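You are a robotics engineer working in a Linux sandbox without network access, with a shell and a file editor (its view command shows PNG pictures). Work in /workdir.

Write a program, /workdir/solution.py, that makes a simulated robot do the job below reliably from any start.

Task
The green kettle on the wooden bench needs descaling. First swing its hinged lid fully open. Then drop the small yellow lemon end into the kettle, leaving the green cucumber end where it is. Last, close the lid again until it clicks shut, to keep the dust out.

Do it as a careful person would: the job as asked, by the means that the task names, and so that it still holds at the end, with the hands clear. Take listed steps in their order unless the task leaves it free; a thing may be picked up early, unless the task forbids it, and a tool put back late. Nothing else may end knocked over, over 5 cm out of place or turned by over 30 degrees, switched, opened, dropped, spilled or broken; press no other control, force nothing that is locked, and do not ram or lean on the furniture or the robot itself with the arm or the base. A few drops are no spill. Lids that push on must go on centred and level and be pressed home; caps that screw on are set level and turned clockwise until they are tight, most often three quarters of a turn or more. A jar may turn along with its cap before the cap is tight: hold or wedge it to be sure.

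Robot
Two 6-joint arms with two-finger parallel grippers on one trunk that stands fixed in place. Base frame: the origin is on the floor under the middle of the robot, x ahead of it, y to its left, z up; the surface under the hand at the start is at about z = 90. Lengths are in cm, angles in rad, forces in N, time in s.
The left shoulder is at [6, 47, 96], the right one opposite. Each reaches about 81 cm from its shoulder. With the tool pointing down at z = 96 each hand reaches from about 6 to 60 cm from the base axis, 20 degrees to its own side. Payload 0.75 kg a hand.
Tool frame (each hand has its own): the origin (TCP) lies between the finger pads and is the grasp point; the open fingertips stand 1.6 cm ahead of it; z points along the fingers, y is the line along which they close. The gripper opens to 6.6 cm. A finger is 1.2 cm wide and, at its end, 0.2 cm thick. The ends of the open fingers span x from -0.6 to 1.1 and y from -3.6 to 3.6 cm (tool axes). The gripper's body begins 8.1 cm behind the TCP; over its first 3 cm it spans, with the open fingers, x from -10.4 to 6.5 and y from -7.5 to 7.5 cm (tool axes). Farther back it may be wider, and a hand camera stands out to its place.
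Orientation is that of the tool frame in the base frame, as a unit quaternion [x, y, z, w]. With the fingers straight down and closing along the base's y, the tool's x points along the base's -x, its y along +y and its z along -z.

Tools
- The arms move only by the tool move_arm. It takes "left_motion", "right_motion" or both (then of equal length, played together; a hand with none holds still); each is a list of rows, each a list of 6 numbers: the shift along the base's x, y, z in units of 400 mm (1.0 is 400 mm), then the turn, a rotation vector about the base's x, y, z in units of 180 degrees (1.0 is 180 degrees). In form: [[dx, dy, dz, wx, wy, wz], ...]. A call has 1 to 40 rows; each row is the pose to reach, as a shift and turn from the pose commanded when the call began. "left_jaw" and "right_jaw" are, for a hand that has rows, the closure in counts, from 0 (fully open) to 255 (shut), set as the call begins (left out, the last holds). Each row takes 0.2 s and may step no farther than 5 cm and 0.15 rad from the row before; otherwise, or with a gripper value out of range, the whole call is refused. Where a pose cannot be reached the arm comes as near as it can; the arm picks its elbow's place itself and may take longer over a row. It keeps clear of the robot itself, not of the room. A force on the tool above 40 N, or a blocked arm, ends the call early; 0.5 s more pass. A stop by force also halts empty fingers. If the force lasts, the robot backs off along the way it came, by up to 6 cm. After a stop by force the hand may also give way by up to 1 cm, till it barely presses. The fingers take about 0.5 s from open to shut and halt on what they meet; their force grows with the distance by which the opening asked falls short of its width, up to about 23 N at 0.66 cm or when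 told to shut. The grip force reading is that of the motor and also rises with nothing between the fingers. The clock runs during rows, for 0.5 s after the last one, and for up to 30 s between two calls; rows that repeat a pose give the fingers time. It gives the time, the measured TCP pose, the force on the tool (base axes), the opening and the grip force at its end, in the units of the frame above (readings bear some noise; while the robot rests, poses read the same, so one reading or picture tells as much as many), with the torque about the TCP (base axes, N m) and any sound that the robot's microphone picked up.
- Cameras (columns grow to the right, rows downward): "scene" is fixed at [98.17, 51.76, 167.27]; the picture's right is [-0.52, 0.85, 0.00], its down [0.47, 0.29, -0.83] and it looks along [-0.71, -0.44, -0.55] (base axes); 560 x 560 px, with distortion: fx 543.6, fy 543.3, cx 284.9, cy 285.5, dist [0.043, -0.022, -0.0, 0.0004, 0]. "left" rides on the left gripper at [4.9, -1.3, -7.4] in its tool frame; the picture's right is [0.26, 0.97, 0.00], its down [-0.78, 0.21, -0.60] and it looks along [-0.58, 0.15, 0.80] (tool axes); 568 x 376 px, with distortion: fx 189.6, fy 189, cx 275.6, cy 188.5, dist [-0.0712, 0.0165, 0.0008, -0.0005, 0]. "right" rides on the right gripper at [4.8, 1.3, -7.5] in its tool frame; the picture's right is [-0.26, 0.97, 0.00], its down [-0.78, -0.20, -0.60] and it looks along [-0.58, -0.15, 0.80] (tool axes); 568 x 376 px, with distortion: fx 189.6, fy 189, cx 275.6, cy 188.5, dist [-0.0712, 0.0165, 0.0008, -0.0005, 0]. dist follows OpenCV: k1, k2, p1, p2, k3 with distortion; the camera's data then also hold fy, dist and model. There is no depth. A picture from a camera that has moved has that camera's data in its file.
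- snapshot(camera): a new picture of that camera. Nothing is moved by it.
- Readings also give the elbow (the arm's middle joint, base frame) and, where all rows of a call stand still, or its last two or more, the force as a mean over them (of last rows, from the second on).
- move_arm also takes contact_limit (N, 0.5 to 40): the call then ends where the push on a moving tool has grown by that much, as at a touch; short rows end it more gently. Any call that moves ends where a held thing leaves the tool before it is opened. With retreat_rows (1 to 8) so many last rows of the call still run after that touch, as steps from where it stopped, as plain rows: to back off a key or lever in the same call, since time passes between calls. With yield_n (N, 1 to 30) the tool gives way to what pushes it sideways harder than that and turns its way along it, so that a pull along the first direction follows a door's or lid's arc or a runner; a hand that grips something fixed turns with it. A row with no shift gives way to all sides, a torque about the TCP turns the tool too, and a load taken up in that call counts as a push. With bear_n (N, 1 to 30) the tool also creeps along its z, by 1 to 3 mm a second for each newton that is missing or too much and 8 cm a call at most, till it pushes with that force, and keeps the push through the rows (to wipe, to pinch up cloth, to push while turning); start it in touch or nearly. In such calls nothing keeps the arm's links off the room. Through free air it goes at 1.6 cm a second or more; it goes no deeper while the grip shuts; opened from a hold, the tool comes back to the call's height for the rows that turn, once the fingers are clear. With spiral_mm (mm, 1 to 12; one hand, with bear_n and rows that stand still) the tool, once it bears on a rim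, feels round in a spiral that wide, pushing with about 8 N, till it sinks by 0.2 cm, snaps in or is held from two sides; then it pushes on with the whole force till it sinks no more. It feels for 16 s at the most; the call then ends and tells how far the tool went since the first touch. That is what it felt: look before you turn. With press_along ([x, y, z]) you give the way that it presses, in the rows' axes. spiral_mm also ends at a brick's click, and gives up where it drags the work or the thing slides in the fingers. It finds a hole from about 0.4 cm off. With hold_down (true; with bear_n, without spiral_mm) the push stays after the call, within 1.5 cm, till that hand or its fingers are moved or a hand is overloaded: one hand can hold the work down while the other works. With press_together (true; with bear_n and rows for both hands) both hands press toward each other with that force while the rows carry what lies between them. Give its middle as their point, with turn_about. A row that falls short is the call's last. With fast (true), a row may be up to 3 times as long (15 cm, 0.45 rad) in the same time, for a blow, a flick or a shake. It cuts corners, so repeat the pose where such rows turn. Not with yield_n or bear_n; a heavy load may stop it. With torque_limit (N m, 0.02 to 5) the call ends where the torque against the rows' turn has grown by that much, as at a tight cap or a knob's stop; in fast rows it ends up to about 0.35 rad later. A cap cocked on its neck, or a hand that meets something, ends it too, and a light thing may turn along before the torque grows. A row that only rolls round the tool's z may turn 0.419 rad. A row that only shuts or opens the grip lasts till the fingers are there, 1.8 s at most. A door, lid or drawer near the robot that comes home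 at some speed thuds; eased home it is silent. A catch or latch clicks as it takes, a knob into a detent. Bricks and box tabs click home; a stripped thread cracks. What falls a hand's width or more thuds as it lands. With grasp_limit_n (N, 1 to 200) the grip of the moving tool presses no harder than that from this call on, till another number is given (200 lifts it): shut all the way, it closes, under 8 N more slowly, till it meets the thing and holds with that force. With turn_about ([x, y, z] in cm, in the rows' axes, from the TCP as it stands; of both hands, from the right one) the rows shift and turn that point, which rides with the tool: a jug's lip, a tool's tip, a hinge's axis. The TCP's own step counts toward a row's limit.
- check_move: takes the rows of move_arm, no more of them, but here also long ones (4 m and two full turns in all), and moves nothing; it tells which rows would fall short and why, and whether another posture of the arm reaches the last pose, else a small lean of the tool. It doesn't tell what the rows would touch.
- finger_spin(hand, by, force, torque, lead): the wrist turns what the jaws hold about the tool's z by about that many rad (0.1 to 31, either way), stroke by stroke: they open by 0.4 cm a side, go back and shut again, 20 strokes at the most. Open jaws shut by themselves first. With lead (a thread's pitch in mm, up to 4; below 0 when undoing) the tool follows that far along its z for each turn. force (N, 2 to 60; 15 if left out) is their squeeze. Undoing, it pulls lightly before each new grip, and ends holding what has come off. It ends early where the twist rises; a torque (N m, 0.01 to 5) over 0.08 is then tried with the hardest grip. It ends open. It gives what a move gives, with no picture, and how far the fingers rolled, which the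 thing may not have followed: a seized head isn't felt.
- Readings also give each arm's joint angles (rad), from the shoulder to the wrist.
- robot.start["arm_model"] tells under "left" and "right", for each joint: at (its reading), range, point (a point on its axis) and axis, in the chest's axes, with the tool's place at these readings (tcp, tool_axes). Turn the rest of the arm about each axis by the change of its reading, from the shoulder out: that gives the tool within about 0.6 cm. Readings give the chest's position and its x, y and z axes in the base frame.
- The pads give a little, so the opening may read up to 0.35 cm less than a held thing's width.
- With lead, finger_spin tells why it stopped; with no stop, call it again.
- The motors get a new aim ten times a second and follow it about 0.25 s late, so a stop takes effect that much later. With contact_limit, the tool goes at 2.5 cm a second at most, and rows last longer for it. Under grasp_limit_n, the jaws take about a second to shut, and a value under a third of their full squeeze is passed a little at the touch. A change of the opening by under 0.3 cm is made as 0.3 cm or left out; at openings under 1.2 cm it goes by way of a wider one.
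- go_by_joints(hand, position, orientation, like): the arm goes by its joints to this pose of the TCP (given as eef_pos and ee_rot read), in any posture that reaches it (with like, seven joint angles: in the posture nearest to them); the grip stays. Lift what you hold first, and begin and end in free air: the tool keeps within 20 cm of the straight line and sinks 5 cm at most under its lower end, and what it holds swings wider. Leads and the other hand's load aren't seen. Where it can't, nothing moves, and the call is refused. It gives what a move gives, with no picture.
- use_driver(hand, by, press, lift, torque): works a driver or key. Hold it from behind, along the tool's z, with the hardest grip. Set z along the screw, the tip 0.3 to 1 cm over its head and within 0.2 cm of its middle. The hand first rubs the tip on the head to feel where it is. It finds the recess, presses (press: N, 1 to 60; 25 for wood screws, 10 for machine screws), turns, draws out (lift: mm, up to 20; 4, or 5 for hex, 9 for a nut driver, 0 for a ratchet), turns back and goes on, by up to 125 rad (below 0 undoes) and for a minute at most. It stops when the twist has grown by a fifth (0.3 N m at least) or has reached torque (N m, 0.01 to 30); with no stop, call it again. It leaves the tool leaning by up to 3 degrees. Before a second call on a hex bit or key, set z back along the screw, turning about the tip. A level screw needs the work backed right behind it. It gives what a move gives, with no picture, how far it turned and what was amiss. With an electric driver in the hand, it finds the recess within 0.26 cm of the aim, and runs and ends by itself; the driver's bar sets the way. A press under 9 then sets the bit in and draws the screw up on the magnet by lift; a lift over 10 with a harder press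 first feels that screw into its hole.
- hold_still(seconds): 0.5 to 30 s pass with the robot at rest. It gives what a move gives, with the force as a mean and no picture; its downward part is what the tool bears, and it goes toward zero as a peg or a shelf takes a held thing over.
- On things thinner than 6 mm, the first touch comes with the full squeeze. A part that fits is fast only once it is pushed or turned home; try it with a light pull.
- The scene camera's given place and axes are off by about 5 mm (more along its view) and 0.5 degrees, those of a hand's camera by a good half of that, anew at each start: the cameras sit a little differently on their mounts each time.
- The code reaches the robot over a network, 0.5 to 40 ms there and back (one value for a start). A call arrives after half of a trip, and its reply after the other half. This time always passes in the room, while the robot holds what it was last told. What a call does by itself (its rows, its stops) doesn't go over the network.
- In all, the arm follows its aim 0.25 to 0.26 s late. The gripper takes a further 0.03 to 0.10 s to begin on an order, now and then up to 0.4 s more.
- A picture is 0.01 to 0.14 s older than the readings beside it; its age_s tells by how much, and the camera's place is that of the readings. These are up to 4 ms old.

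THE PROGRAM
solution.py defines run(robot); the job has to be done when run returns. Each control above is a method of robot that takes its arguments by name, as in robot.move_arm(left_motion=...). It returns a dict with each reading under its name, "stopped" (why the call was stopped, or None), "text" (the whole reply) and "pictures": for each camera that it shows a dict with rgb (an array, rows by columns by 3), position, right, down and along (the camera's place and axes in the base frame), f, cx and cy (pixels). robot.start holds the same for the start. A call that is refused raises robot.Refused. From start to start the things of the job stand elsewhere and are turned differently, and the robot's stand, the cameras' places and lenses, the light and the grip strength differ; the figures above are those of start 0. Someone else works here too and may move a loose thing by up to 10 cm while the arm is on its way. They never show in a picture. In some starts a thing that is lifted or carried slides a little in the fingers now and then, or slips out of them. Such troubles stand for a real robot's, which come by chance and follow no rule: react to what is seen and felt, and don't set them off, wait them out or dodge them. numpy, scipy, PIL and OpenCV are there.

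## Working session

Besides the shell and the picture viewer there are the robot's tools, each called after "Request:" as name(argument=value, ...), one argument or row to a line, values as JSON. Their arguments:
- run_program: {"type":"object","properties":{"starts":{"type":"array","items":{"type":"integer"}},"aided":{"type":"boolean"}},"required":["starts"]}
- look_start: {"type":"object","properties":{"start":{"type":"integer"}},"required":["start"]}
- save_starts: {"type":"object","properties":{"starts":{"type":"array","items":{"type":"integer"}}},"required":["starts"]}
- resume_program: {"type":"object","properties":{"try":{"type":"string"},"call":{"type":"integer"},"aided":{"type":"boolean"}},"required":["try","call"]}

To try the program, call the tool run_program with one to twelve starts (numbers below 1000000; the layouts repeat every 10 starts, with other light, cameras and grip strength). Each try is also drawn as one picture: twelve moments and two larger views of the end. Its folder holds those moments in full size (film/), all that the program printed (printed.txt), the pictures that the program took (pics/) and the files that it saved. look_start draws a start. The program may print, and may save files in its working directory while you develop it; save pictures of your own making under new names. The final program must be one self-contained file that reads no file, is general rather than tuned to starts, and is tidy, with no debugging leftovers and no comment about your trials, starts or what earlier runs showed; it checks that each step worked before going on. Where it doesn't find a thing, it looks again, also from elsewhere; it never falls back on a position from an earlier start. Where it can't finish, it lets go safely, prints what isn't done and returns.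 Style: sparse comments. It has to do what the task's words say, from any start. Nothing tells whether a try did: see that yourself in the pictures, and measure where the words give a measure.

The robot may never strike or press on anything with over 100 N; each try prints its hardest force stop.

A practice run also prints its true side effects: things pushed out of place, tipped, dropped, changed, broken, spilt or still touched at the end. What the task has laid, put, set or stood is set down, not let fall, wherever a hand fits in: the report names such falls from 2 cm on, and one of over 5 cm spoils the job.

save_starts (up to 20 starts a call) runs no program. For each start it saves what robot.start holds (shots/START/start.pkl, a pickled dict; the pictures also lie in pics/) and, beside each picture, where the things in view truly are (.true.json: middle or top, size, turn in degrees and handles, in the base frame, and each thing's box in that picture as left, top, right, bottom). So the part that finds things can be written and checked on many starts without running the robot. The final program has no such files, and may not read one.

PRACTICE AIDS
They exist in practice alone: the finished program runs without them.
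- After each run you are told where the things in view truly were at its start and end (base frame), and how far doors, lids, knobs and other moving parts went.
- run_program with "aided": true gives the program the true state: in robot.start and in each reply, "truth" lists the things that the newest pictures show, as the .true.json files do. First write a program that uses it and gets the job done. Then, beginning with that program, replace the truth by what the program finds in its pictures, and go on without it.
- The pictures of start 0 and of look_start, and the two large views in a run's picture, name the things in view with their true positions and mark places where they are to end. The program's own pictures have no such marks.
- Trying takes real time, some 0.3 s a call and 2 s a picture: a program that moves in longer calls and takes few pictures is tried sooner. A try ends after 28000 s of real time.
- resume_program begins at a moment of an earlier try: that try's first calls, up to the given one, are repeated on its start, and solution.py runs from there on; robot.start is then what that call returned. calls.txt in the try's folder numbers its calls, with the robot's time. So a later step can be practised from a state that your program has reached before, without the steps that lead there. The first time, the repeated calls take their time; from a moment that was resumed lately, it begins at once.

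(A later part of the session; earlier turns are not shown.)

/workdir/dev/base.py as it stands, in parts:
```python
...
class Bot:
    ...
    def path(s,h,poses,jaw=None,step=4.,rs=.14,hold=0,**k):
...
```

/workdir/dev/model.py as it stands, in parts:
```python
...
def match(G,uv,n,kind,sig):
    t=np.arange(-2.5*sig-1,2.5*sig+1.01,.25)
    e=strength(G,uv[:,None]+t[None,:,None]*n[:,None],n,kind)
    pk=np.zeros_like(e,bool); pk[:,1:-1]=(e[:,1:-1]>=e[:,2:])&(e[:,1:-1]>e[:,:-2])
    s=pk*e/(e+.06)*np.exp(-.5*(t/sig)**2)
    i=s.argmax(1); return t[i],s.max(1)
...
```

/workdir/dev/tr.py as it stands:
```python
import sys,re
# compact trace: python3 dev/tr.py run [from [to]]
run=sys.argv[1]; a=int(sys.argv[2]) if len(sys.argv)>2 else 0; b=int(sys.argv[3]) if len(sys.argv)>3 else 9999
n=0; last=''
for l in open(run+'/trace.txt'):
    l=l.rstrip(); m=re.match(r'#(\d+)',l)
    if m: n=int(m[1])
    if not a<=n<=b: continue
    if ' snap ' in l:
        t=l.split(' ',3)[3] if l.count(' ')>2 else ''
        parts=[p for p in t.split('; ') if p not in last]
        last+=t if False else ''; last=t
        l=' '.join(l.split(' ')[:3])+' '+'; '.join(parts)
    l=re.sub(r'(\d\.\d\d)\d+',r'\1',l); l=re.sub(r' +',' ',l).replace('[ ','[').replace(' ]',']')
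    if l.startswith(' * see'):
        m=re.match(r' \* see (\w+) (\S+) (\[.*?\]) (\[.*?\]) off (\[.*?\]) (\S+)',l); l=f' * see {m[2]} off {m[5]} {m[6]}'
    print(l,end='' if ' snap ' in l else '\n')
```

Request:
run_program(
  starts=[11150,12261,13372,14483,15594,16605,17716,18827,19938,21049],
)

```text
start 11150: the program ran to its end; ended at 164 s after 98 calls; force stops 1, the hardest at 40 N; side effects: none; picture: runs/030_start11150/film.png
truly, at the start (base frame, cm): kettle lid middle [46.6, -1.0, 109.9], turned to -0.0 degrees (shut 0.0, open 82.0); lemon end middle [46.9, 11.2, 90.9], turned -73.0 degrees; kettle middle [49.4, -1.0, 99.8], turned 0.0 degrees; coffee bean tin middle [39.0, 61.0, 95.0], turned -90.0 degrees; cucumber end middle [40.0, 35.2, 90.9], turned 90.0 degrees; kitchen scale tare button middle [56.4, 53.5, 91.9], slid to -0.0 (shut 0.0, open 0.2); pasta drying rack middle [37.0, -79.0, 105.0], turned 0.0 degrees; washed lettuce leaf middle [59.0, -44.8, 92.7], turned 1.0 degrees; washed lettuce leaf middle [59.0, -52.6, 92.7], turned 7.0 degrees; beech board middle [59.0, -45.0, 90.7], turned -90.0 degrees; washed lettuce leaf middle [59.0, -37.0, 92.7], turned -5.0 degrees; pasta dough piece middle [54.5, -25.5, 90.8], turned -95.0 degrees; orange half middle [63.0, 38.0, 93.0], turned 90.0 degrees; orange half middle [63.0, 30.0, 93.0], turned 90.0 degrees; kitchen scale middle [65.0, 59.0, 90.9], turned -90.0 degrees
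truly, at the end (base frame, cm): kettle lid middle [46.7, -1.0, 109.9], turned to -0.0 degrees (shut 0.0, open 82.0); lemon end middle [42.4, -0.4, 92.3], turned -112.0 degrees; kettle middle [49.5, -1.0, 99.8], turned 0.0 degrees; kettle switch middle [51.9, -10.7, 92.2], turned to 0.0 degrees (shut 0.0, open 14.0); pasta dough piece middle [54.5, -25.5, 90.8], turned -95.0 degrees; pasta dough piece middle [54.5, -15.0, 90.8], turned -86.0 degrees; cucumber end middle [40.0, 35.2, 90.9], turned 90.0 degrees; juice glass middle [59.0, 19.5, 94.8], turned -90.0 degrees; washed lettuce leaf middle [59.0, -37.0, 92.7], turned -5.0 degrees; ground beef ball middle [67.2, -17.0, 92.8], turned -97.0 degrees; ground beef ball middle [69.6, -21.6, 92.9], turned -103.0 degrees; lid middle [73.0, 19.5, 110.3], turned -90.0 degrees; washed lettuce leaf middle [59.0, -44.8, 92.7], turned 1.0 degrees; small plate middle [70.0, -18.0, 90.9], turned -90.0 degrees; beech board middle [59.0, -45.0, 90.7], turned -90.0 degrees; orange half middle [63.0, 30.0, 93.0], turned 90.0 degrees
truly, parts that move: kettle lid turns from 0 (shut) to 82 (open) degrees: -0 at the start, -0 to 82 on the way, -0 at the end; kitchen scale tare button slides from 0 (shut) to 2 (open) mm: -0 at the start, -0 to -0 on the way, -0 at the end; kettle switch turns from 0 (shut) to 14 (open) degrees: -0 at the start, -0 to -0 on the way, 0 at the end; patty press handle turns from 0 (shut) to 104 (open) degrees: -0 at the start, -0 to -0 on the way, -0 at the end

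start 12261: the program ran to its end; ended at 170 s after 96 calls; force stops 0; side effects: none; picture: runs/030_start12261/film.png
truly, at the start (base frame, cm): kettle lid middle [46.6, -1.0, 109.9], turned to -0.0 degrees (shut 0.0, open 82.0); lemon end middle [41.4, 31.5, 90.9], turned 61.0 degrees; kettle middle [49.4, -1.0, 99.8], turned 0.0 degrees; coffee bean tin middle [39.0, 61.0, 95.0], turned -90.0 degrees; cucumber end middle [46.5, 32.0, 90.9], turned 90.0 degrees; kitchen scale tare button middle [56.4, 53.5, 91.9], slid to -0.0 (shut 0.0, open 0.2); pasta drying rack middle [37.0, -79.0, 105.0], turned 0.0 degrees; washed lettuce leaf middle [59.0, -44.8, 92.7], turned 1.0 degrees; washed lettuce leaf middle [59.0, -52.6, 92.7], turned 7.0 degrees; beech board middle [59.0, -45.0, 90.7], turned -90.0 degrees; washed lettuce leaf middle [59.0, -37.0, 92.7], turned -5.0 degrees; pasta dough piece middle [54.5, -25.5, 90.8], turned -95.0 degrees; orange half middle [63.0, 38.0, 93.0], turned 90.0 degrees; orange half middle [63.0, 30.0, 93.0], turned 90.0 degrees; kitchen scale middle [65.0, 59.0, 90.9], turned -90.0 degrees
truly, at the end (base frame, cm): kettle lid middle [46.5, -0.9, 109.9], turned to -0.0 degrees (shut 0.0, open 82.0); lemon end middle [45.8, -1.3, 92.3], turned 35.0 degrees; kettle middle [49.3, -0.9, 99.8], turned 1.0 degrees; kettle switch middle [51.9, -10.5, 92.2], turned to 0.0 degrees (shut 0.0, open 14.0); pasta dough piece middle [54.5, -25.5, 90.8], turned -95.0 degrees; pasta dough piece middle [54.5, -15.0, 90.8], turned -86.0 degrees; cucumber end middle [46.5, 32.0, 90.9], turned 90.0 degrees; juice glass middle [59.0, 19.5, 94.8], turned -90.0 degrees; ground beef ball middle [67.2, -17.0, 92.8],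 turned -97.0 degrees; ground beef ball middle [69.6, -21.6, 92.9], turned -103.0 degrees; lid middle [73.0, 19.5, 110.3], turned -90.0 degrees; small plate middle [70.0, -18.0, 90.9], turned -90.0 degrees; orange half middle [63.0, 30.0, 93.0], turned 90.0 degrees; ground beef ball middle [72.6, -17.3, 92.5], turned -78.0 degrees; beech board middle [59.0, -45.0, 90.7], turned -90.0 degrees
truly, parts that move: kettle lid turns from 0 (shut) to 82 (open) degrees: -0 at the start, -0 to 82 on the way, -0 at the end; kitchen scale tare button slides from 0 (shut) to 2 (open) mm: -0 at the start, -0 to -0 on the way, -0 at the end; coffee mill wheel turns from 0 (shut) to 360 (open) degrees: -0 at the start, -0 to -0 on the way, -0 at the end; citrus press ram slides from 0 (shut) to 94 (open) mm: 0 at the start, 0 to 0 on the way, 0 at the end; patty press handle turns from 0 (shut) to 104 (open) degrees: -0 at the start, -0 to -0 on the way, -0 at the end; kettle switch turns from 0 (shut) to 14 (open) degrees: -0 at the start, -0 to -0 on the way, 0 at the end

start 13372: the program ran to its end; ended at 174 s after 98 calls; force stops 0; side effects: none; picture: runs/030_start13372/film.png
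truly, at the start (base frame, cm): kettle lid middle [46.6, 4.0, 109.9], turned to -0.0 degrees (shut 0.0, open 82.0); lemon end middle [34.4, 18.2, 90.9], turned -87.0 degrees; kettle middle [49.4, 4.0, 99.8], turned 0.0 degrees; coffee bean tin middle [39.0, 66.0, 95.0], turned -90.0 degrees; cucumber end middle [40.0, 30.0, 90.9], turned 90.0 degrees; pasta drying rack middle [37.0, -74.0, 105.0], turned 0.0 degrees; washed lettuce leaf middle [59.0, -47.6, 92.7], turned 7.0 degrees; kitchen scale tare button middle [56.4, 58.5, 91.9], slid to -0.0 (shut 0.0, open 0.2); washed lettuce leaf middle [59.0, -39.8, 92.7], turned 1.0 degrees; beech board middle [59.0, -40.0, 90.7], turned -90.0 degrees; washed lettuce leaf middle [59.0, -32.0, 92.7], turned -5.0 degrees; orange half middle [63.0, 43.0, 93.0], turned 90.0 degrees; orange half middle [63.0, 35.0, 93.0], turned 90.0 degrees; juice glass middle [59.0, 24.5, 94.8], turned -90.0 degrees; pasta dough piece middle [54.5, -20.5, 90.8], turned -95.0 degrees
truly, at the end (base frame, cm): kettle lid middle [46.4, 4.2, 109.9], turned to -0.0 degrees (shut 0.0, open 82.0); kettle middle [49.2, 4.2, 99.8], turned 2.0 degrees; cucumber end middle [40.0, 30.0, 90.9], turned 90.0 degrees; kettle switch middle [52.0, -5.4, 92.2], turned to 0.0 degrees (shut 0.0, open 14.0); juice glass middle [59.0, 24.5, 94.8], turned -90.0 degrees; pasta dough piece middle [54.5, -10.0, 90.8], turned -86.0 degrees; pasta dough piece middle [54.5, -20.5, 90.8], turned -95.0 degrees; lid middle [73.0, 24.5, 110.3], turned -90.0 degrees; ground beef ball middle [67.2, -12.0, 92.8], turned -97.0 degrees; orange half middle [63.0, 35.0, 93.0], turned 90.0 degrees; washed lettuce leaf middle [59.0, -32.0, 92.7], turned -5.0 degrees; soda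 bottle middle [73.0, 24.5, 100.4], turned -90.0 degrees; ground beef ball middle [69.6, -16.6, 92.9], turned -103.0 degrees; orange half middle [63.0, 43.0, 93.0], turned 90.0 degrees; small plate middle [70.0, -13.0, 90.9], turned -90.0 degrees; ground beef ball middle [72.6, -12.3, 92.5], turned -78.0 degrees
truly, parts that move: kettle lid turns from 0 (shut) to 82 (open) degrees: -0 at the start, -0 to 82 on the way, -0 at the end; kitchen scale tare button slides from 0 (shut) to 2 (open) mm: -0 at the start, -0 to -0 on the way, -0 at the end; citrus press ram slides from 0 (shut) to 94 (open) mm: 0 at the start, 0 to 0 on the way, 0 at the end; coffee mill wheel turns from 0 (shut) to 360 (open) degrees: -0 at the start, -0 to -0 on the way, -0 at the end; patty press handle turns from 0 (shut) to 104 (open) degrees: -0 at the start, -0 to -0 on the way, -0 at the end; kettle switch turns from 0 (shut) to 14 (open) degrees: -0 at the start, -0 to -0 on the way, 0 at the end

start 14483: the program ran to its end; ended at 180 s after 105 calls; force stops 1, the hardest at 40 N; side effects: none; picture: runs/030_start14483/film.png
truly, at the start (base frame, cm): kettle lid middle [46.6, -1.0, 109.9], turned to -0.0 degrees (shut 0.0, open 82.0); lemon end middle [30.6, 9.9, 90.9], turned 4.0 degrees; kettle middle [49.4, -1.0, 99.8], turned 0.0 degrees; coffee bean tin middle [39.0, 61.0, 95.0], turned -90.0 degrees; cucumber end middle [40.0, 25.5, 90.9], turned 90.0 degrees; kitchen scale tare button middle [56.4, 53.5, 91.9], slid to -0.0 (shut 0.0, open 0.2); pasta drying rack middle [37.0, -79.0, 105.0], turned 0.0 degrees; washed lettuce leaf middle [59.0, -44.8, 92.7], turned 1.0 degrees; washed lettuce leaf middle [59.0, -52.6, 92.7], turned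 7.0 degrees; beech board middle [59.0, -45.0, 90.7], turned -90.0 degrees; washed lettuce leaf middle [59.0, -37.0, 92.7], turned -5.0 degrees; orange half middle [63.0, 38.0, 93.0], turned 90.0 degrees; orange half middle [63.0, 30.0, 93.0], turned 90.0 degrees; kitchen scale middle [65.0, 59.0, 90.9], turned -90.0 degrees
truly, at the end (base frame, cm): kettle lid middle [46.6, -1.1, 109.9], turned to -0.0 degrees (shut 0.0, open 82.0); lemon end middle [45.7, -1.3, 92.3], turned 9.0 degrees; kettle middle [49.4, -1.2, 99.8], turned -1.0 degrees; cucumber end middle [40.0, 25.5, 90.9], turned 90.0 degrees; kettle switch middle [51.7, -10.8, 92.2], turned to 0.0 degrees (shut 0.0, open 14.0); pasta dough piece middle [54.5, -15.0, 90.8], turned -86.0 degrees; pasta dough piece middle [54.5, -25.5, 90.8], turned -95.0 degrees; juice glass middle [59.0, 19.5, 94.8], turned -90.0 degrees; washed lettuce leaf middle [59.0, -37.0, 92.7], turned -5.0 degrees; ground beef ball middle [67.2, -17.0, 92.8], turned -97.0 degrees; ground beef ball middle [69.6, -21.6, 92.9], turned -103.0 degrees; lid middle [73.0, 19.5, 110.3], turned -90.0 degrees; washed lettuce leaf middle [59.0, -44.8, 92.7], turned 1.0 degrees; small plate middle [70.0, -18.0, 90.9], turned -90.0 degrees; orange half middle [63.0, 30.0, 93.0], turned 90.0 degrees; beech board middle [59.0, -45.0, 90.7], turned -90.0 degrees
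truly, parts that move: kettle lid turns from 0 (shut) to 82 (open) degrees: -0 at the start, -0 to 82 on the way, -0 at the end; kitchen scale tare button slides from 0 (shut) to 2 (open) mm: -0 at the start, -0 to -0 on the way, -0 at the end; coffee mill wheel turns from 0 (shut) to 360 (open) degrees: -0 at the start, -0 to -0 on the way, -0 at the end; citrus press ram slides from 0 (shut) to 94 (open) mm: 0 at the start, 0 to 0 on the way, 0 at the end; kettle switch turns from 0 (shut) to 14 (open) degrees: -0 at the start, -0 to -0 on the way, 0 at the end; patty press handle turns from 0 (shut) to 104 (open) degrees: -0 at the start, -0 to -0 on the way, -0 at the end; soda maker head turns from 0 (shut) to 100 (open) degrees: 99.9 at the start, 99.9 to 99.9 on the way, 99.9 at the end

start 15594: the program ran to its end; ended at 174 s after 95 calls; force stops 0; side effects: none; picture: runs/030_start15594/film.png
truly, at the start (base frame, cm): kettle lid middle [46.6, -11.0, 109.9], turned to -0.0 degrees (shut 0.0, open 82.0); lemon end middle [33.9, 17.8, 90.9], turned 15.0 degrees; kettle middle [49.4, -11.0, 99.8], turned 0.0 degrees; coffee bean tin middle [39.0, 51.0, 95.0], turned -90.0 degrees; cucumber end middle [40.0, 30.8, 90.9], turned 90.0 degrees; kitchen scale tare button middle [56.4, 43.5, 91.9], slid to -0.0 (shut 0.0, open 0.2); pasta dough piece middle [54.5, -35.5, 90.8], turned -95.0 degrees; washed lettuce leaf middle [59.0, -47.0, 92.7], turned -5.0 degrees; washed lettuce leaf middle [59.0, -54.8, 92.7], turned 1.0 degrees; beech board middle [59.0, -55.0, 90.7], turned -90.0 degrees; washed lettuce leaf middle [59.0, -62.6, 92.7], turned 7.0 degrees; pasta dough piece middle [54.5, -25.0, 90.8], turned -86.0 degrees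; kettle switch middle [51.8, -20.7, 92.2], turned to -0.0 degrees (shut 0.0, open 14.0); kitchen scale middle [65.0, 49.0, 90.9], turned -90.0 degrees; orange half middle [63.0, 28.0, 93.0], turned 90.0 degrees
truly, at the end (base frame, cm): kettle lid middle [46.6, -11.1, 109.9], turned to -0.0 degrees (shut 0.0, open 82.0); kettle middle [49.4, -11.2, 99.8], turned -1.0 degrees; juice glass middle [59.0, 9.5, 94.8], turned -90.0 degrees; kettle switch middle [51.5, -21.0, 92.2], turned to 0.0 degrees (shut 0.0, open 14.0); lid middle [73.0, 9.5, 110.3], turned -90.0 degrees; pasta dough piece middle [54.5, -25.0, 90.8], turned -86.0 degrees; pasta dough piece middle [54.5, -35.5, 90.8], turned -95.0 degrees; orange half middle [63.0, 20.0, 93.0], turned 90.0 degrees; soda bottle middle [73.0, 9.5, 100.4], turned -90.0 degrees; washed lettuce leaf middle [59.0, -47.0, 92.7], turned -5.0 degrees; ground beef ball middle [67.2, -27.0, 92.8], turned -97.0 degrees; cucumber end middle [40.0, 30.8, 90.9], turned 90.0 degrees; patty press handle middle [76.9, -5.0, 103.7], turned to -0.0 degrees (shut 0.0, open 104.0); patty press middle [67.0, -5.0, 91.8], turned -90.0 degrees; ground beef ball middle [69.6, -31.6, 92.9], turned -103.0 degrees; orange half middle [63.0, 28.0, 93.0], turned 90.0 degrees
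truly, parts that move: kettle lid turns from 0 (shut) to 82 (open) degrees: -0 at the start, -0 to 82 on the way, -0 at the end; kitchen scale tare button slides from 0 (shut) to 2 (open) mm: -0 at the start, -0 to -0 on the way, -0 at the end; kettle switch turns from 0 (shut) to 14 (open) degrees: -0 at the start, -0 to -0 on the way, 0 at the end; patty press handle turns from 0 (shut) to 104 (open) degrees: -0 at the start, -0 to -0 on the way, -0 at the end

start 16605: the program ran to its end; ended at 178 s after 102 calls; force stops 1, the hardest at 40 N; side effects: none; picture: runs/030_start16605/film.png
truly, at the start (base frame, cm): kettle lid middle [46.6, 4.0, 109.9], turned to -0.0 degrees (shut 0.0, open 82.0); lemon end middle [35.9, 28.2, 90.9], turned 5.0 degrees; kettle middle [49.4, 4.0, 99.8], turned 0.0 degrees; cucumber end middle [40.0, 50.8, 90.9], turned 90.0 degrees; coffee bean tin middle [39.0, 66.0, 95.0], turned -90.0 degrees; pasta drying rack middle [37.0, -74.0, 105.0], turned 0.0 degrees; washed lettuce leaf middle [59.0, -47.6, 92.7], turned 7.0 degrees; kitchen scale tare button middle [56.4, 58.5, 91.9], slid to -0.0 (shut 0.0, open 0.2); washed lettuce leaf middle [59.0, -39.8, 92.7], turned 1.0 degrees; beech board middle [59.0, -40.0, 90.7], turned -90.0 degrees; washed lettuce leaf middle [59.0, -32.0, 92.7], turned -5.0 degrees; orange half middle [63.0, 43.0, 93.0], turned 90.0 degrees; orange half middle [63.0, 35.0, 93.0], turned 90.0 degrees; juice glass middle [59.0, 24.5, 94.8], turned -90.0 degrees
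truly, at the end (base frame, cm): kettle lid middle [46.5, 4.2, 109.9], turned to -0.0 degrees (shut 0.0, open 82.0); kettle middle [49.3, 4.3, 99.8], turned 3.0 degrees; juice glass middle [59.0, 24.5, 94.8], turned -90.0 degrees; kettle switch middle [52.2, -5.2, 92.2], turned to 0.0 degrees (shut 0.0, open 14.0); pasta dough piece middle [54.5, -10.0, 90.8], turned -86.0 degrees; lid middle [73.0, 24.5, 110.3], turned -90.0 degrees; pasta dough piece middle [54.5, -20.5, 90.8], turned -95.0 degrees; orange half middle [63.0, 35.0, 93.0], turned 90.0 degrees; ground beef ball middle [67.2, -12.0, 92.8], turned -97.0 degrees; washed lettuce leaf middle [59.0, -32.0, 92.7], turned -5.0 degrees; soda bottle middle [73.0, 24.5, 100.4], turned -90.0 degrees; cucumber end middle [40.0, 50.8, 90.9], turned 90.0 degrees; ground beef ball middle [69.6, -16.6, 92.9], turned -103.0 degrees; orange half middle [63.0, 43.0, 93.0], turned 90.0 degrees; patty press handle middle [76.9, 10.0, 103.7], turned to -0.0 degrees (shut 0.0, open 104.0); patty press middle [67.0, 10.0, 91.8], turned -90.0 degrees
truly, parts that move: kettle lid turns from 0 (shut) to 82 (open) degrees: -0 at the start, -0 to 82 on the way, -0 at the end; kitchen scale tare button slides from 0 (shut) to 2 (open) mm: -0 at the start, -0 to -0 on the way, -0 at the end; citrus press ram slides from 0 (shut) to 94 (open) mm: 0 at the start, 0 to 0 on the way, 0 at the end; coffee mill wheel turns from 0 (shut) to 360 (open) degrees: -0 at the start, -0 to -0 on the way, -0 at the end; kettle switch turns from 0 (shut) to 14 (open) degrees: -0 at the start, -0 to -0 on the way, 0 at the end; patty press handle turns from 0 (shut) to 104 (open) degrees: -0 at the start, -0 to -0 on the way, -0 at the end

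start 17716: the program ran to its end; ended at 168 s after 97 calls; force stops 2, the hardest at 40 N; side effects: none; picture: runs/030_start17716/film.png
truly, at the start (base frame, cm): kettle lid middle [46.6, -1.0, 109.9], turned to -0.0 degrees (shut 0.0, open 82.0); lemon end middle [29.3, 16.5, 90.9], turned 112.0 degrees; kettle middle [49.4, -1.0, 99.8], turned 0.0 degrees; coffee bean tin middle [39.0, 61.0, 95.0], turned -90.0 degrees; cucumber end middle [34.3, 32.0, 90.9], turned 90.0 degrees; kitchen scale tare button middle [56.4, 53.5, 91.9], slid to -0.0 (shut 0.0, open 0.2); pasta drying rack middle [37.0, -79.0, 105.0], turned 0.0 degrees; washed lettuce leaf middle [59.0, -44.8, 92.7], turned 1.0 degrees; washed lettuce leaf middle [59.0, -52.6, 92.7], turned 7.0 degrees; beech board middle [59.0, -45.0, 90.7], turned -90.0 degrees; washed lettuce leaf middle [59.0, -37.0, 92.7], turned -5.0 degrees; pasta dough piece middle [54.5, -25.5, 90.8], turned -95.0 degrees; orange half middle [63.0, 38.0, 93.0], turned 90.0 degrees; orange half middle [63.0, 30.0, 93.0], turned 90.0 degrees; kitchen scale middle [65.0, 59.0, 90.9], turned -90.0 degrees
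truly, at the end (base frame, cm): kettle lid middle [46.6, -1.0, 109.9], turned to -0.0 degrees (shut 0.0, open 82.0); lemon end middle [45.5, -1.5, 92.3], turned 103.0 degrees; kettle middle [49.4, -1.0, 99.8], turned 0.0 degrees; kettle switch middle [51.8, -10.7, 92.2], turned to 0.0 degrees (shut 0.0, open 14.0); cucumber end middle [34.3, 32.0, 90.9], turned 90.0 degrees; pasta dough piece middle [54.5, -15.0, 90.8], turned -86.0 degrees; pasta dough piece middle [54.5, -25.5, 90.8], turned -95.0 degrees; juice glass middle [59.0, 19.5, 94.8], turned -90.0 degrees; washed lettuce leaf middle [59.0, -37.0, 92.7], turned -5.0 degrees; ground beef ball middle [67.2, -17.0, 92.8], turned -97.0 degrees; ground beef ball middle [69.6, -21.6, 92.9], turned -103.0 degrees; lid middle [73.0, 19.5, 110.3], turned -90.0 degrees; small plate middle [70.0, -18.0, 90.9], turned -90.0 degrees; orange half middle [63.0, 30.0, 93.0], turned 90.0 degrees; ground beef ball middle [72.6, -17.3, 92.5], turned -78.0 degrees; beech board middle [59.0, -45.0, 90.7], turned -90.0 degrees
truly, parts that move: kettle lid turns from 0 (shut) to 82 (open) degrees: -0 at the start, -0 to 82 on the way, -0 at the end; kitchen scale tare button slides from 0 (shut) to 2 (open) mm: -0 at the start, -0 to -0 on the way, -0 at the end; kettle switch turns from 0 (shut) to 14 (open) degrees: -0 at the start, -0 to -0 on the way, 0 at the end; patty press handle turns from 0 (shut) to 104 (open) degrees: -0 at the start, -0 to -0 on the way, -0 at the end

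start 18827: the program ran to its end; ended at 166 s after 96 calls; force stops 2, the hardest at 40 N; side effects: none; picture: runs/030_start18827/film.png
truly, at the start (base frame, cm): kettle lid middle [46.6, -1.0, 109.9], turned to -0.0 degrees (shut 0.0, open 82.0); lemon end middle [40.2, 16.5, 90.9], turned -96.0 degrees; kettle middle [49.4, -1.0, 99.8], turned 0.0 degrees; coffee bean tin middle [39.0, 61.0, 95.0], turned -90.0 degrees; cucumber end middle [40.0, 25.4, 90.9], turned 90.0 degrees; kitchen scale tare button middle [56.4, 53.5, 91.9], slid to -0.0 (shut 0.0, open 0.2); pasta drying rack middle [37.0, -79.0, 105.0], turned 0.0 degrees; washed lettuce leaf middle [59.0, -44.8, 92.7], turned 1.0 degrees; washed lettuce leaf middle [59.0, -52.6, 92.7], turned 7.0 degrees; beech board middle [59.0, -45.0, 90.7], turned -90.0 degrees; washed lettuce leaf middle [59.0, -37.0, 92.7], turned -5.0 degrees; orange half middle [63.0, 38.0, 93.0], turned 90.0 degrees; pasta dough piece middle [54.5, -25.5, 90.8], turned -95.0 degrees; orange half middle [63.0, 30.0, 93.0], turned 90.0 degrees; kitchen scale middle [65.0, 59.0, 90.9], turned -90.0 degrees
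truly, at the end (base frame, cm): kettle lid middle [46.6, -0.9, 109.9], turned to -0.0 degrees (shut 0.0, open 82.0); lemon end middle [45.1, -0.7, 92.3], turned -104.0 degrees; kettle middle [49.4, -1.0, 99.8], turned 0.0 degrees; cucumber end middle [40.0, 25.4, 90.9], turned 90.0 degrees; kettle switch middle [51.9, -10.6, 92.2], turned to 0.0 degrees (shut 0.0, open 14.0); pasta dough piece middle [54.5, -15.0, 90.8], turned -86.0 degrees; pasta dough piece middle [54.5, -25.5, 90.8], turned -95.0 degrees; juice glass middle [59.0, 19.5, 94.8], turned -90.0 degrees; washed lettuce leaf middle [59.0, -37.0, 92.7], turned -5.0 degrees; ground beef ball middle [67.2, -17.0, 92.8], turned -97.0 degrees; ground beef ball middle [69.6, -21.6, 92.9], turned -103.0 degrees; washed lettuce leaf middle [59.0, -44.8, 92.7], turned 1.0 degrees; small plate middle [70.0, -18.0, 90.9], turned -90.0 degrees; lid middle [73.0, 19.5, 110.3], turned -90.0 degrees; ground beef ball middle [72.6, -17.3, 92.5], turned -78.0 degrees; beech board middle [59.0, -45.0, 90.7], turned -90.0 degrees
truly, parts that move: kettle lid turns from 0 (shut) to 82 (open) degrees: -0 at the start, -0 to 82 on the way, -0 at the end; kitchen scale tare button slides from 0 (shut) to 2 (open) mm: -0 at the start, -0 to -0 on the way, -0 at the end; kettle switch turns from 0 (shut) to 14 (open) degrees: -0 at the start, -0 to -0 on the way, 0 at the end; patty press handle turns from 0 (shut) to 104 (open) degrees: -0 at the start, -0 to -0 on the way, -0 at the end

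start 19938: the program ran to its end; ended at 170 s after 101 calls; force stops 2, the hardest at 40 N; side effects: none; picture: runs/030_start19938/film.png
truly, at the start (base frame, cm): kettle lid middle [46.6, 4.0, 109.9], turned to -0.0 degrees (shut 0.0, open 82.0); lemon end middle [38.6, 15.3, 90.9], turned -13.0 degrees; kettle middle [49.4, 4.0, 99.8], turned 0.0 degrees; cucumber end middle [31.1, 37.0, 90.9], turned 90.0 degrees; coffee bean tin middle [39.0, 66.0, 95.0], turned -90.0 degrees; pasta drying rack middle [37.0, -74.0, 105.0], turned 0.0 degrees; washed lettuce leaf middle [59.0, -47.6, 92.7], turned 7.0 degrees; kitchen scale tare button middle [56.4, 58.5, 91.9], slid to -0.0 (shut 0.0, open 0.2); washed lettuce leaf middle [59.0, -39.8, 92.7], turned 1.0 degrees; beech board middle [59.0, -40.0, 90.7], turned -90.0 degrees; washed lettuce leaf middle [59.0, -32.0, 92.7], turned -5.0 degrees; orange half middle [63.0, 43.0, 93.0], turned 90.0 degrees; orange half middle [63.0, 35.0, 93.0], turned 90.0 degrees; juice glass middle [59.0, 24.5, 94.8], turned -90.0 degrees; pasta dough piece middle [54.5, -20.5, 90.8], turned -95.0 degrees
truly, at the end (base frame, cm): kettle lid middle [46.9, 4.2, 109.9], turned to -0.0 degrees (shut 0.0, open 82.0); kettle middle [49.7, 4.0, 99.8], turned -2.0 degrees; kettle switch middle [51.7, -5.7, 92.2], turned to 0.0 degrees (shut 0.0, open 14.0); juice glass middle [59.0, 24.5, 94.8], turned -90.0 degrees; pasta dough piece middle [54.5, -10.0, 90.8], turned -86.0 degrees; lid middle [73.0, 24.5, 110.3], turned -90.0 degrees; pasta dough piece middle [54.5, -20.5, 90.8], turned -95.0 degrees; cucumber end middle [31.1, 37.0, 90.9], turned 90.0 degrees; orange half middle [63.0, 35.0,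 93.0], turned 90.0 degrees; ground beef ball middle [67.2, -12.0, 92.8], turned -97.0 degrees; washed lettuce leaf middle [59.0, -32.0, 92.7], turned -5.0 degrees; soda bottle middle [73.0, 24.5, 100.4], turned -90.0 degrees; ground beef ball middle [69.6, -16.6, 92.9], turned -103.0 degrees; orange half middle [63.0, 43.0, 93.0], turned 90.0 degrees; small plate middle [70.0, -13.0, 90.9], turned -90.0 degrees; patty press handle middle [76.9, 10.0, 103.7], turned to -0.0 degrees (shut 0.0, open 104.0)
truly, parts that move: kettle lid turns from 0 (shut) to 82 (open) degrees: -0 at the start, -0 to 82 on the way, -0 at the end; kitchen scale tare button slides from 0 (shut) to 2 (open) mm: -0 at the start, -0 to -0 on the way, -0 at the end; citrus press ram slides from 0 (shut) to 94 (open) mm: 0 at the start, 0 to 0 on the way, 0 at the end; coffee mill wheel turns from 0 (shut) to 360 (open) degrees: -0 at the start, -0 to -0 on the way, -0 at the end; kettle switch turns from 0 (shut) to 14 (open) degrees: -0 at the start, -0 to -0 on the way, 0 at the end; patty press handle turns from 0 (shut) to 104 (open) degrees: -0 at the start, -0 to -0 on the way, -0 at the end

start 21049: the program ran to its end; ended at 188 s after 111 calls; force stops 2, the hardest at 40 N; side effects: none; picture: runs/030_start21049/film.png
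truly, at the start (base frame, cm): kettle lid middle [46.6, -1.0, 109.9], turned to -0.0 degrees (shut 0.0, open 82.0); lemon end middle [32.9, 23.5, 90.9], turned -166.0 degrees; kettle middle [49.4, -1.0, 99.8], turned 0.0 degrees; coffee bean tin middle [39.0, 61.0, 95.0], turned -90.0 degrees; cucumber end middle [40.0, 28.4, 90.9], turned 90.0 degrees; kitchen scale tare button middle [56.4, 53.5, 91.9], slid to -0.0 (shut 0.0, open 0.2); pasta drying rack middle [37.0, -79.0, 105.0], turned 0.0 degrees; washed lettuce leaf middle [59.0, -44.8, 92.7], turned 1.0 degrees; washed lettuce leaf middle [59.0, -52.6, 92.7], turned 7.0 degrees; beech board middle [59.0, -45.0, 90.7], turned -90.0 degrees; washed lettuce leaf middle [59.0, -37.0, 92.7], turned -5.0 degrees; orange half middle [63.0, 38.0, 93.0], turned 90.0 degrees; orange half middle [63.0, 30.0, 93.0], turned 90.0 degrees; kitchen scale middle [65.0, 59.0, 90.9], turned -90.0 degrees
truly, at the end (base frame, cm): kettle lid middle [46.7, -0.9, 109.9], turned to -0.0 degrees (shut 0.0, open 82.0); lemon end middle [46.1, -1.7, 92.3], turned -162.0 degrees; kettle middle [49.5, -1.0, 99.8], turned 0.0 degrees; cucumber end middle [40.0, 28.4, 90.9], turned 90.0 degrees; kettle switch middle [51.9, -10.6, 92.2], turned to 0.0 degrees (shut 0.0, open 14.0); pasta dough piece middle [54.5, -25.5, 90.8], turned -95.0 degrees; pasta dough piece middle [54.5, -15.0, 90.8], turned -86.0 degrees; juice glass middle [59.0, 19.5, 94.8], turned -90.0 degrees; washed lettuce leaf middle [59.0, -37.0, 92.7], turned -5.0 degrees; ground beef ball middle [67.2, -17.0, 92.8], turned -97.0 degrees; ground beef ball middle [69.6, -21.6, 92.9], turned -103.0 degrees; lid middle [73.0, 19.5, 110.3], turned -90.0 degrees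; orange half middle [63.0, 30.0, 93.0], turned 90.0 degrees; small plate middle [70.0, -18.0, 90.9], turned -90.0 degrees; ground beef ball middle [72.6, -17.3, 92.5], turned -78.0 degrees; beech board middle [59.0, -45.0, 90.7], turned -90.0 degrees
truly, parts that move: kettle lid turns from 0 (shut) to 82 (open) degrees: -0 at the start, -0 to 82 on the way, -0 at the end; kitchen scale tare button slides from 0 (shut) to 2 (open) mm: -0 at the start, -0 to -0 on the way, -0 at the end; coffee mill wheel turns from 0 (shut) to 360 (open) degrees: -0 at the start, -0 to -0 on the way, -0 at the end; citrus press ram slides from 0 (shut) to 94 (open) mm: 0 at the start, 0 to 0 on the way, 0 at the end; kettle switch turns from 0 (shut) to 14 (open) degrees: -0 at the start, -0 to -0 on the way, 0 at the end; patty press handle turns from 0 (shut) to 104 (open) degrees: -0 at the start, -0 to -0 on the way, -0 at the end; front pasta drum turns from 0 (shut) to 360 (open) degrees: -0 at the start, -0 to -0 on the way, -0 at the end
```

```bash
cd /workdir; python3 dev/sum.py runs/030* | sed 's/mount [^;]*; //g'; python3 dev/lemgrip.py runs/030* | cut -c1-20,90-; python3 dev/tr.py runs/030_start21049 40 90 | cut -c1-150
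```

```text
030_start11150 n=98 minmatch 0.50 minlead 9.00 | search scene 0.0 0.67; knob [0.26 -0.09 -0.26] 1.86; pull 16 3.0 1.83; ease to 2; #33STOP(40N); grasp [-0.36 0. 0.12] 2.64; in hand 0.74; #67thud; inside 1.32; ajar angle 3.0; #93click; press 12; final angle 0.0 
030_start12261 n=96 minmatch 0.51 minlead 9.00 | search scene 0.0 0.71; knob [0.2 -0.03 -0.11] 1.97; pull 16 3.5 1.97; ease to 2; grasp [0.18 -0.09 0.1] 2.62; in hand 0.92; #65thud; inside 0.56; ajar angle 2.5; #91click; press 12; final angle 0.0 
030_start13372 n=98 minmatch 0.50 minlead 9.00 | search scene 0.0 0.71; knob [0.18 -0.08 -0.2] 1.87; pull 14 4.1 1.87; ease to 4; grasp [-0.25 0.1 -0.06] 2.68; in hand 0.87; #64thud; inside 0.65; ajar angle 3.0; #93click; press 12; final angle 0.0 
030_start14483 n=105 minmatch 0.50 minlead 9.00 | search scene 0.0 0.71; knob [0.14 0.35 -0.24] 1.84; pull 14 3.2 1.84; ease to 2; #38STOP(40N); grasp [-0.24 0.05 0.01] 2.67; in hand 0.88; inside 0.71; ajar angle 3.0; #100click; press 12; final angle 0.0 
030_start15594 n=95 minmatch 0.47 minlead 9.00 | search scene 0.0 0.60; knob [0.1 0.23 -0.13] 1.8; pull 12 2.6 1.8; ease to 9; grasp [-0.26 0.02 -0.02] 2.68; in hand 0.86; inside 0.05; ajar angle 3.0; #90click; press 8; final angle 0.0 
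030_start16605 n=102 minmatch 0.50 minlead 9.00 | search scene 0.0 0.71; #15STOP(40N); knob [0.08 0.2 -0.16] 1.82; pull 14 3.0 1.82; ease to 5; grasp [-0.01 -0.11 -0.03] 2.77; in hand 0.86; #68thud; inside 1.21; ajar angle 2.5; #97click; press 12; final angle 0.5 
030_start17716 n=97 minmatch 0.48 minlead 9.00 | search scene 0.0 0.71; knob [0.05 -0.01 -0.14] 1.78; pull 14 2.7 1.78; ease to 2; #31STOP(40N); #33STOP(40N); grasp [-0.26 -0.19 0.09] 2.71; in hand 0.82; inside 0.85; ajar angle 3.0; #92click; press 8; final angle 0.0 
030_start18827 n=96 minmatch 0.48 minlead 9.00 | search scene 0.0 0.66; knob [-0. -0.11 -0.12] 1.83; pull 12 2.8 1.83; ease to 2; #30STOP(40N); #32STOP(40N); grasp [-0.39 -0.03 -0.09] 2.57; in hand 0.75; inside 1.05; ajar angle 3.0; #91click; press 12; final angle 0.0 
030_start19938 n=101 minmatch 0.50 minlead 9.00 | search scene 0.0 0.62; knob [0.65 0.1 0.] 1.91; pull 16 3.7 1.91; ease to 4; #32STOP(40N); #34STOP(40N); grasp [-0.41 0.27 0.06] 2.64; in hand 0.74; #67thud; inside 0.21; ajar angle 2.5; #96click; press 12; final angle -0.5 
030_start21049 n=111 minmatch 0.47 minlead 9.00 | search scene 0.0 0.70; knob [0.15 -0.02 -0.02] 1.83; pull 20 3.5 1.83; ease to 2; #40STOP(40N); #42STOP(40N); grasp [-0.1 -0.22 -0.] 2.76; in hand 0.88; #78thud; inside 0.56; ajar angle 3.0; #106click; press 20; final angle 0.0 
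start11150 60 pad - ] [0.83 0.02 0.63] [0.66 0.07 0.67] 2.64 pitch 49
start12261 58 pad - ] [ 0.46 -0.07  0.14] [ 0.38 -0.02  0.29] 2.62 pitch 65
start13372 57 pad -   0.11 0.68] [0.53 0.08 0.66] 2.68 pitch 64
start14483 64 pad - ] [0.59 0.05 0.64] [ 0.5  -0.02  0.65] 2.67 pitch 65
start15594 52 pad - 44 -0.01  0.85] [ 0.33 -0.01  0.78] 2.68 pitch 65
start16605 61 pad - 55 -0.08  0.38] [ 0.5  -0.01  0.55] 2.77 pitch 65
start17716 57 pad -  0.74 -0.17  0.48] [0.78 0.01 0.58] 2.71 pitch 65
start18827 57 pad - ] [ 0.6  -0.04  0.88] [ 0.39 -0.04  0.96] 2.57 pitch 65
start19938 60 pad - ] [0.8  0.26 0.7 ] [0.62 0.11 0.72] 2.64 pitch 54
start21049 68 pad -  0.53 -0.21  0.52] [0.4  0.   0.68] 2.76 pitch 65
#40 move r [52.72 0.65 116.96] F [1. -0. 1.] op 1.86 stopped in row 2 (right hand): the force on the tool passed its limit at 40 N (the readings are f
 * swing 82.0 84.0 59.08 1.86
#41 move l [39.44 -0.61 110.69] F [4. -5. 23.] op 0.0
#42 move r [52.77 0.7 116.93] F [15. 8. 4.] op 1.86 stopped in row 3 (right hand): the force on the tool passed its limit at 40 N (the readings are fr
 * swing 85.0 84.4 59.18 1.86
#43 move r [52.77 0.7 116.93] F [2. 0. 0.] op 6.6
#44 move r [54.28 -10.83 116.42] F [27. 10. 2.] op 6.6
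 * resync True [0.58 -24.24 0. 6.52 -2.48 2.32 -1.53]
#45 go_b r [54.39 -10.79 116.] F [0. -0. 4.] op 6.6
#46 move l [39.44 -0.65 114.74] F [-1. -1. -9.] op 0.0
 * resync True [-0.23 -31.04 0. -0.36 7.35 -1.65 2.16]
#47 go_b l [39.46 -0.66 114.55] F [0. -1. 5.] op 0.0
#48 move l [36.22 12.74 117.44] F [13. -10. 5.] op 0.0
#49 move r [40. -17.09 120.52] F [16. 4. 6.] op 6.6
#50 snap right  * see 82.0 off [0.21 0.21 -1.21] 0.65/0.65
#51 snap scene #52 snap right  * see 82.0 off [-0.01 0.01 -0.] 0.65/0.65
#53 go_b l [47.84 29.06 117.23] F [-4. -1. 1.] op 0.0
#54 go_b l [57.15 42.46 126.3] F [-14. 4. -2.] op 0.0
#55 go_b l [51.77 42.5 115.28] F [-14. 1. -9.] op 0.0
#56 go_b l [35.16 11.44 115.31] F [-4. 7. -5.] op 0.0
#57 move l [35.11 11.21 115.74] F [-7. 8. -9.] op 6.6
#58 snap left  * see 82.0 off [0.78 -0.36 -0.34] 0.70/0.70
#59 move l [26.63 29.09 105.81] F [9. -9. 4.] op 6.6
#60 snap left  * lemon False True [31.58 24.91 90.] [array([1.13, -1.82, 0.])] [array([39.64, 28.12, 90.])]
#61 move l [30.15 25.27 99.31] F [0. 1. 7.] op 6.6
#62 snap left  * lemon True True [32.7 23.09 90.] [array([-0.06, 0.31, 0.09])] [array([39.54, 28.36, 90.])]
#63 move l [31.54 24.44 95.27] F [0. -1. 9.] op 6.6
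#64 snap left  * lemon True True [32.65 23.4 90.09] [array([0.04, 0.14, 0.])] [array([39.41, 28.64, 90.])]
#65 move l [32.18 24.07 93.89] F [-10. 7. 0.] op 5.4
#66 move l [32.89 23.36 92.01] F [0. 2. 9.] op 5.4
#67 move l [32.8 23.15 91.97] F [2. -3. 12.] op 2.76
 * grasp [-0.1 -0.22 -0.] 2.76
#68 snap left #69 move l [32.85 23.49 95.74] F [0. -2. -10.] op 2.76
#70 snap left  * in hand 0.88
#71 move l [39.09 7.04 113.77] F [-10. 13. -10.] op 2.61
#72 snap right  * see 82.0 off [-0.03 -0.06 0.02] 0.66/0.66
#73 move l [44.78 -0.01 113.78] F [-16. 20. -14.] op 2.61
#74 move l [45.05 -0.11 111.58] F [16. -20. 10.] op 2.61
#75 move l [45. -0.14 111.42] F [16. -19. 8.] op 2.61
#76 move l [44.99 -0.14 111.43] F [16. -18. 8.] op 2.61
#77 move l [44.97 -0.13 111.44] F [14. -16. 7.] op 2.61
#78 move l [44.95 -0.14 111.48] F [14. -16. 6.] op 4.41 ['heard: thud']
#79 move l [44.97 -0.19 113.84] F [-17. 20. -14.] op 4.41
#80 move l [33.32 13.8 116.64] F [10. -12. 6.] op 4.41
#81 snap right  * see 82.0 off [0.04 -0.01 0.02] 0.65/0.65
#82 move r [43.26 4. 117.62] F [-16. -18. -10.] op 6.6
#83 snap right  * inside 0.56
#84 move r [39.56 -16.54 119.54] F [10. 7. 3.] op 6.6
#85 snap right  * see 82.0 off [-0.04 0.11 0.05] 0.65/0.65
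#86 snap right  * see 82.0 off [-0.03 -0.04 0.02] 0.64/0.64
#87 move r [49.89 -11.94 117.25] F [-19. -5. -5.] op 6.6
#88 snap right  * see 82.0 off [-0.36 0.12 0.27] 0.62/0.62
#89 move r [49.01 -3.54 116.96] F [-20. -12. -6.] op 6.6
#90 move r [49.02 -3.53 116.96] F [-17. -10. -6.] op 3.21
```

```bash
cd /workdir; cat > src/final.py <<'E'
import re,ast,sys
parts=[open(f'/workdir/src/{n}.py').read().strip('\n') for n in 'a_geo b_cam c_kettle d_lemon e_arm f_job'.split()]
text='\n\n\n'.join(parts)+'\n'
text=''.join(l for l in text.splitlines(True) if not re.match(r'\s*(dbg\(|keep\(|truth\(\))',l))
tree=ast.parse(text)
open('/workdir/solution.py','w').write(text)
names=[n.id for n in ast.walk(tree) if isinstance(n,ast.Name) and isinstance(n.ctx,ast.Load)]+[n.attr for n in ast.walk(tree) if isinstance(n,ast.Attribute) and isinstance(n.ctx,ast.Load)]
for n in ast.walk(tree):
    if isinstance(n,(ast.FunctionDef,ast.ClassDef)) and n.name not in names and n.name not in('run','__init__'): print('unused def',n.name)
    if isinstance(n,ast.FunctionDef):
        loads={m.id for m in ast.walk(n) if isinstance(m,ast.Name) and isinstance(m.ctx,ast.Load)}
        for m in ast.walk(n):
            if isinstance(m,ast.Name) and isinstance(m.ctx,ast.Store) and m.id not in loads and m.id!='_': print('unused var',n.name,m.id)
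        for a in n.args.args:
            if a.arg not in loads: print('unused arg',n.name,a.arg)
    if isinstance(n,ast.Attribute) and isinstance(n.ctx,ast.Store) and n.attr not in names: print('unused attr',n.attr)
for n in tree.body:
    if isinstance(n,ast.Assign):
        for m in ast.walk(n.targets[0]):
            if isinstance(m,ast.Name) and m.id not in names: print('unused const',m.id)
print(len(text.splitlines()),'lines; longest',max(map(len,text.splitlines())))
E
python3 src/final.py; grep -n "dbg\|truth\|keep(\|open(\|pickle" solution.py; grep -n "#\|\"\"\"" solution.py | cut -c1-170; python3 -c "import sys; sys.path.insert(0,'/workdir'); import solution"
```

```text
unused arg release_knob self
1147 lines; longest 119
860:    def lid_is_open(self, arm):
910:    def swing_open(self, hand, holder, rest):
964:            if self.lid_is_open(self.other(hand)):
973:                    self.swing_open(hand, holder, rest)
977:            if self.lid_is_open(hand):
1077:            if not self.lid_is_open(watcher):
1120:            if self.lid_is_open(arm):
1122:            if self.lid_is_open(arm):
1:"""Open the kettle's lid, drop the lemon end in, and close the lid until it clicks.
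5:"""
21:# ---------------------------------------------------------------- geometry
54:    """Tool pose with level jaws; heading and downward pitch of the fingers in degrees."""
61:# ---------------------------------------------------------------- pictures
63:# Outlines of the open fingers in the left hand's picture; the right hand's is its mirror image.
68:# Points on the inner and upper edges of the open fingers, each with the way off the finger, in the tool's frame.
116:        """Covariance of the twist by which this camera's pose error displaces a frame."""
134:    """How far a hand's camera is from its stated place, judged by the open fingers in its picture."""
142:# ---------------------------------------------------------------- the kettle
144:# The kettle's frame: origin under the body's axis, x towards the handle, z up.
148:SHUT, AJAR, FULLY_OPEN = 0.0, 2.9, 82.0  # lid angles; at AJAR it rests on its catch
182:    """Edges seen from eye: points, outward normals, kinds of contrast, and which belong to the lid."""
255:    """Twists of K that put the outline on edges, found by sliding, scaling and rolling it in the picture."""
279:    """Best pose near K for the edges in the picture, and how well they match (0 to 1)."""
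305:    """The (pose, match, lid angle) near K that fits best."""
310:    """The fit turned about the kettle's axis, if handle, spout and lid then match clearly better."""
328:    """(Pose, match, lid angle) from a picture alone: green patches propose places, the edges decide."""
366:    """The angle of a nearly shut lid."""
378:    """K stood upright on the bench without changing where it appears from eye."""
383:# ---------------------------------------------------------------- the lemon and cucumber ends
396:    """Points round a coloured patch where its tint falls off fastest."""
407:    """Where an end piece stands that has this middle and area in the picture."""
418:    """Yellow or green end pieces on the bench, the most vivid first; reflections in the kettle don't count."""
452:    """The share of lemon colour close round a point."""
460:    """How clearly a lemon-sized disc, darker or yellower than what lies round it, shows on the kettle's floor."""
473:# ---------------------------------------------------------------- the arms
475:# Joint angles near each posture. FLIPPED has the camera on top and leaves room to roll with the lid.
480:# How far each joint's aim has to lead it while it turns backwards and forwards.
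503:    """The robot, its latest readings and what it has heard."""
560:        """Tool pose and Jacobian (shift rows, then turn rows) at these joint angles."""
584:        """Play these aims; returns why the robot stopped early, or None."""
602:        """Go through the goals on straight lines, leading each joint by its friction lag."""
620:        """Update the leads from a move through free air; after a stop, the robot's own aim is unknown and set anew."""
631:        """Move through free air, going on after a stop and correcting what is left over."""
646:        """Aim so that the soft joints push with this force while the tool is held at T."""
662:        """Go to goal in joint space; the wrist is flipped with the arm turned away from the middle."""
673:# ---------------------------------------------------------------- where the hands go
675:# Points on the gripper (fingers, rail, camera, and the housing opposite the camera), in the tool's frame.
680:# Balls (x, y, z, radius) that cover the kettle with its open lid, spout, switch and handle.
689:PAD = np.array([0.45, 0, 1.2])  # the middle of the fingertips' pads
690:# Forward, up and round (degrees) for each attempt at the lemon end; pads short of its middle squeeze it out.
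699:    """A camera-up pose in the kettle's frame, pointing in from the arm's own side."""
708:    """The knob lies 1 cm into the jaws, and the wedge-shaped fingers just touch the lid's edge."""
713:    """The jaws lie either side of the lid's edge; the hand rolls less than the lid, to spare the wrist."""
724:    """The way to take the lemon end that keeps the gripper clear of the kettle and the cucumber end."""
756:# ---------------------------------------------------------------- the job
762:        self.kettle = {}  # its pose as each camera has it
767:        self.carried = None  # the arm that holds the lemon end, and where it took it
774:        """The arm that reaches the open lid best; one whose wrist is set for it already is preferred."""
779:        """Back the hand off if it is near the kettle or the bench."""
797:    # ---- looking
800:        """Pictures of the bench from more and more places."""
829:        """Measure the kettle with this hand's camera; returns how far its top is from where it was expected."""
843:        """Step through poses in the kettle's frame, measuring the kettle anew at each; start over if it moved."""
873:        """Measure the lemon end with this hand's camera; returns how far it is from where it was expected."""
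883:    # ---- opening the lid
891:        """Bear down on the spout, for the catch is stronger than the kettle is heavy; returns the hand's pose."""
919:            if holder.adrift:  # a stop of either arm also ends the other's push
938:        # With the catch open, a lighter grip lets the hand tilt flatter, which shortens its reach to the open lid.
952:        if not stopped:  # makes the soft arm spring away from the lid when it lets go
981:    # ---- the lemon end
990:        """Close in on the lemon end, looking anew at each step; returns the grasp, or None if the end isn't there."""
1031:        """Carry the lemon end to the kettle and let go of it over the opening, or else put it back."""
1067:            # Part of the kettle's floor lies in shadow, so what left the hand over it may be there unseen.
1089:    # ---- closing the lid
```

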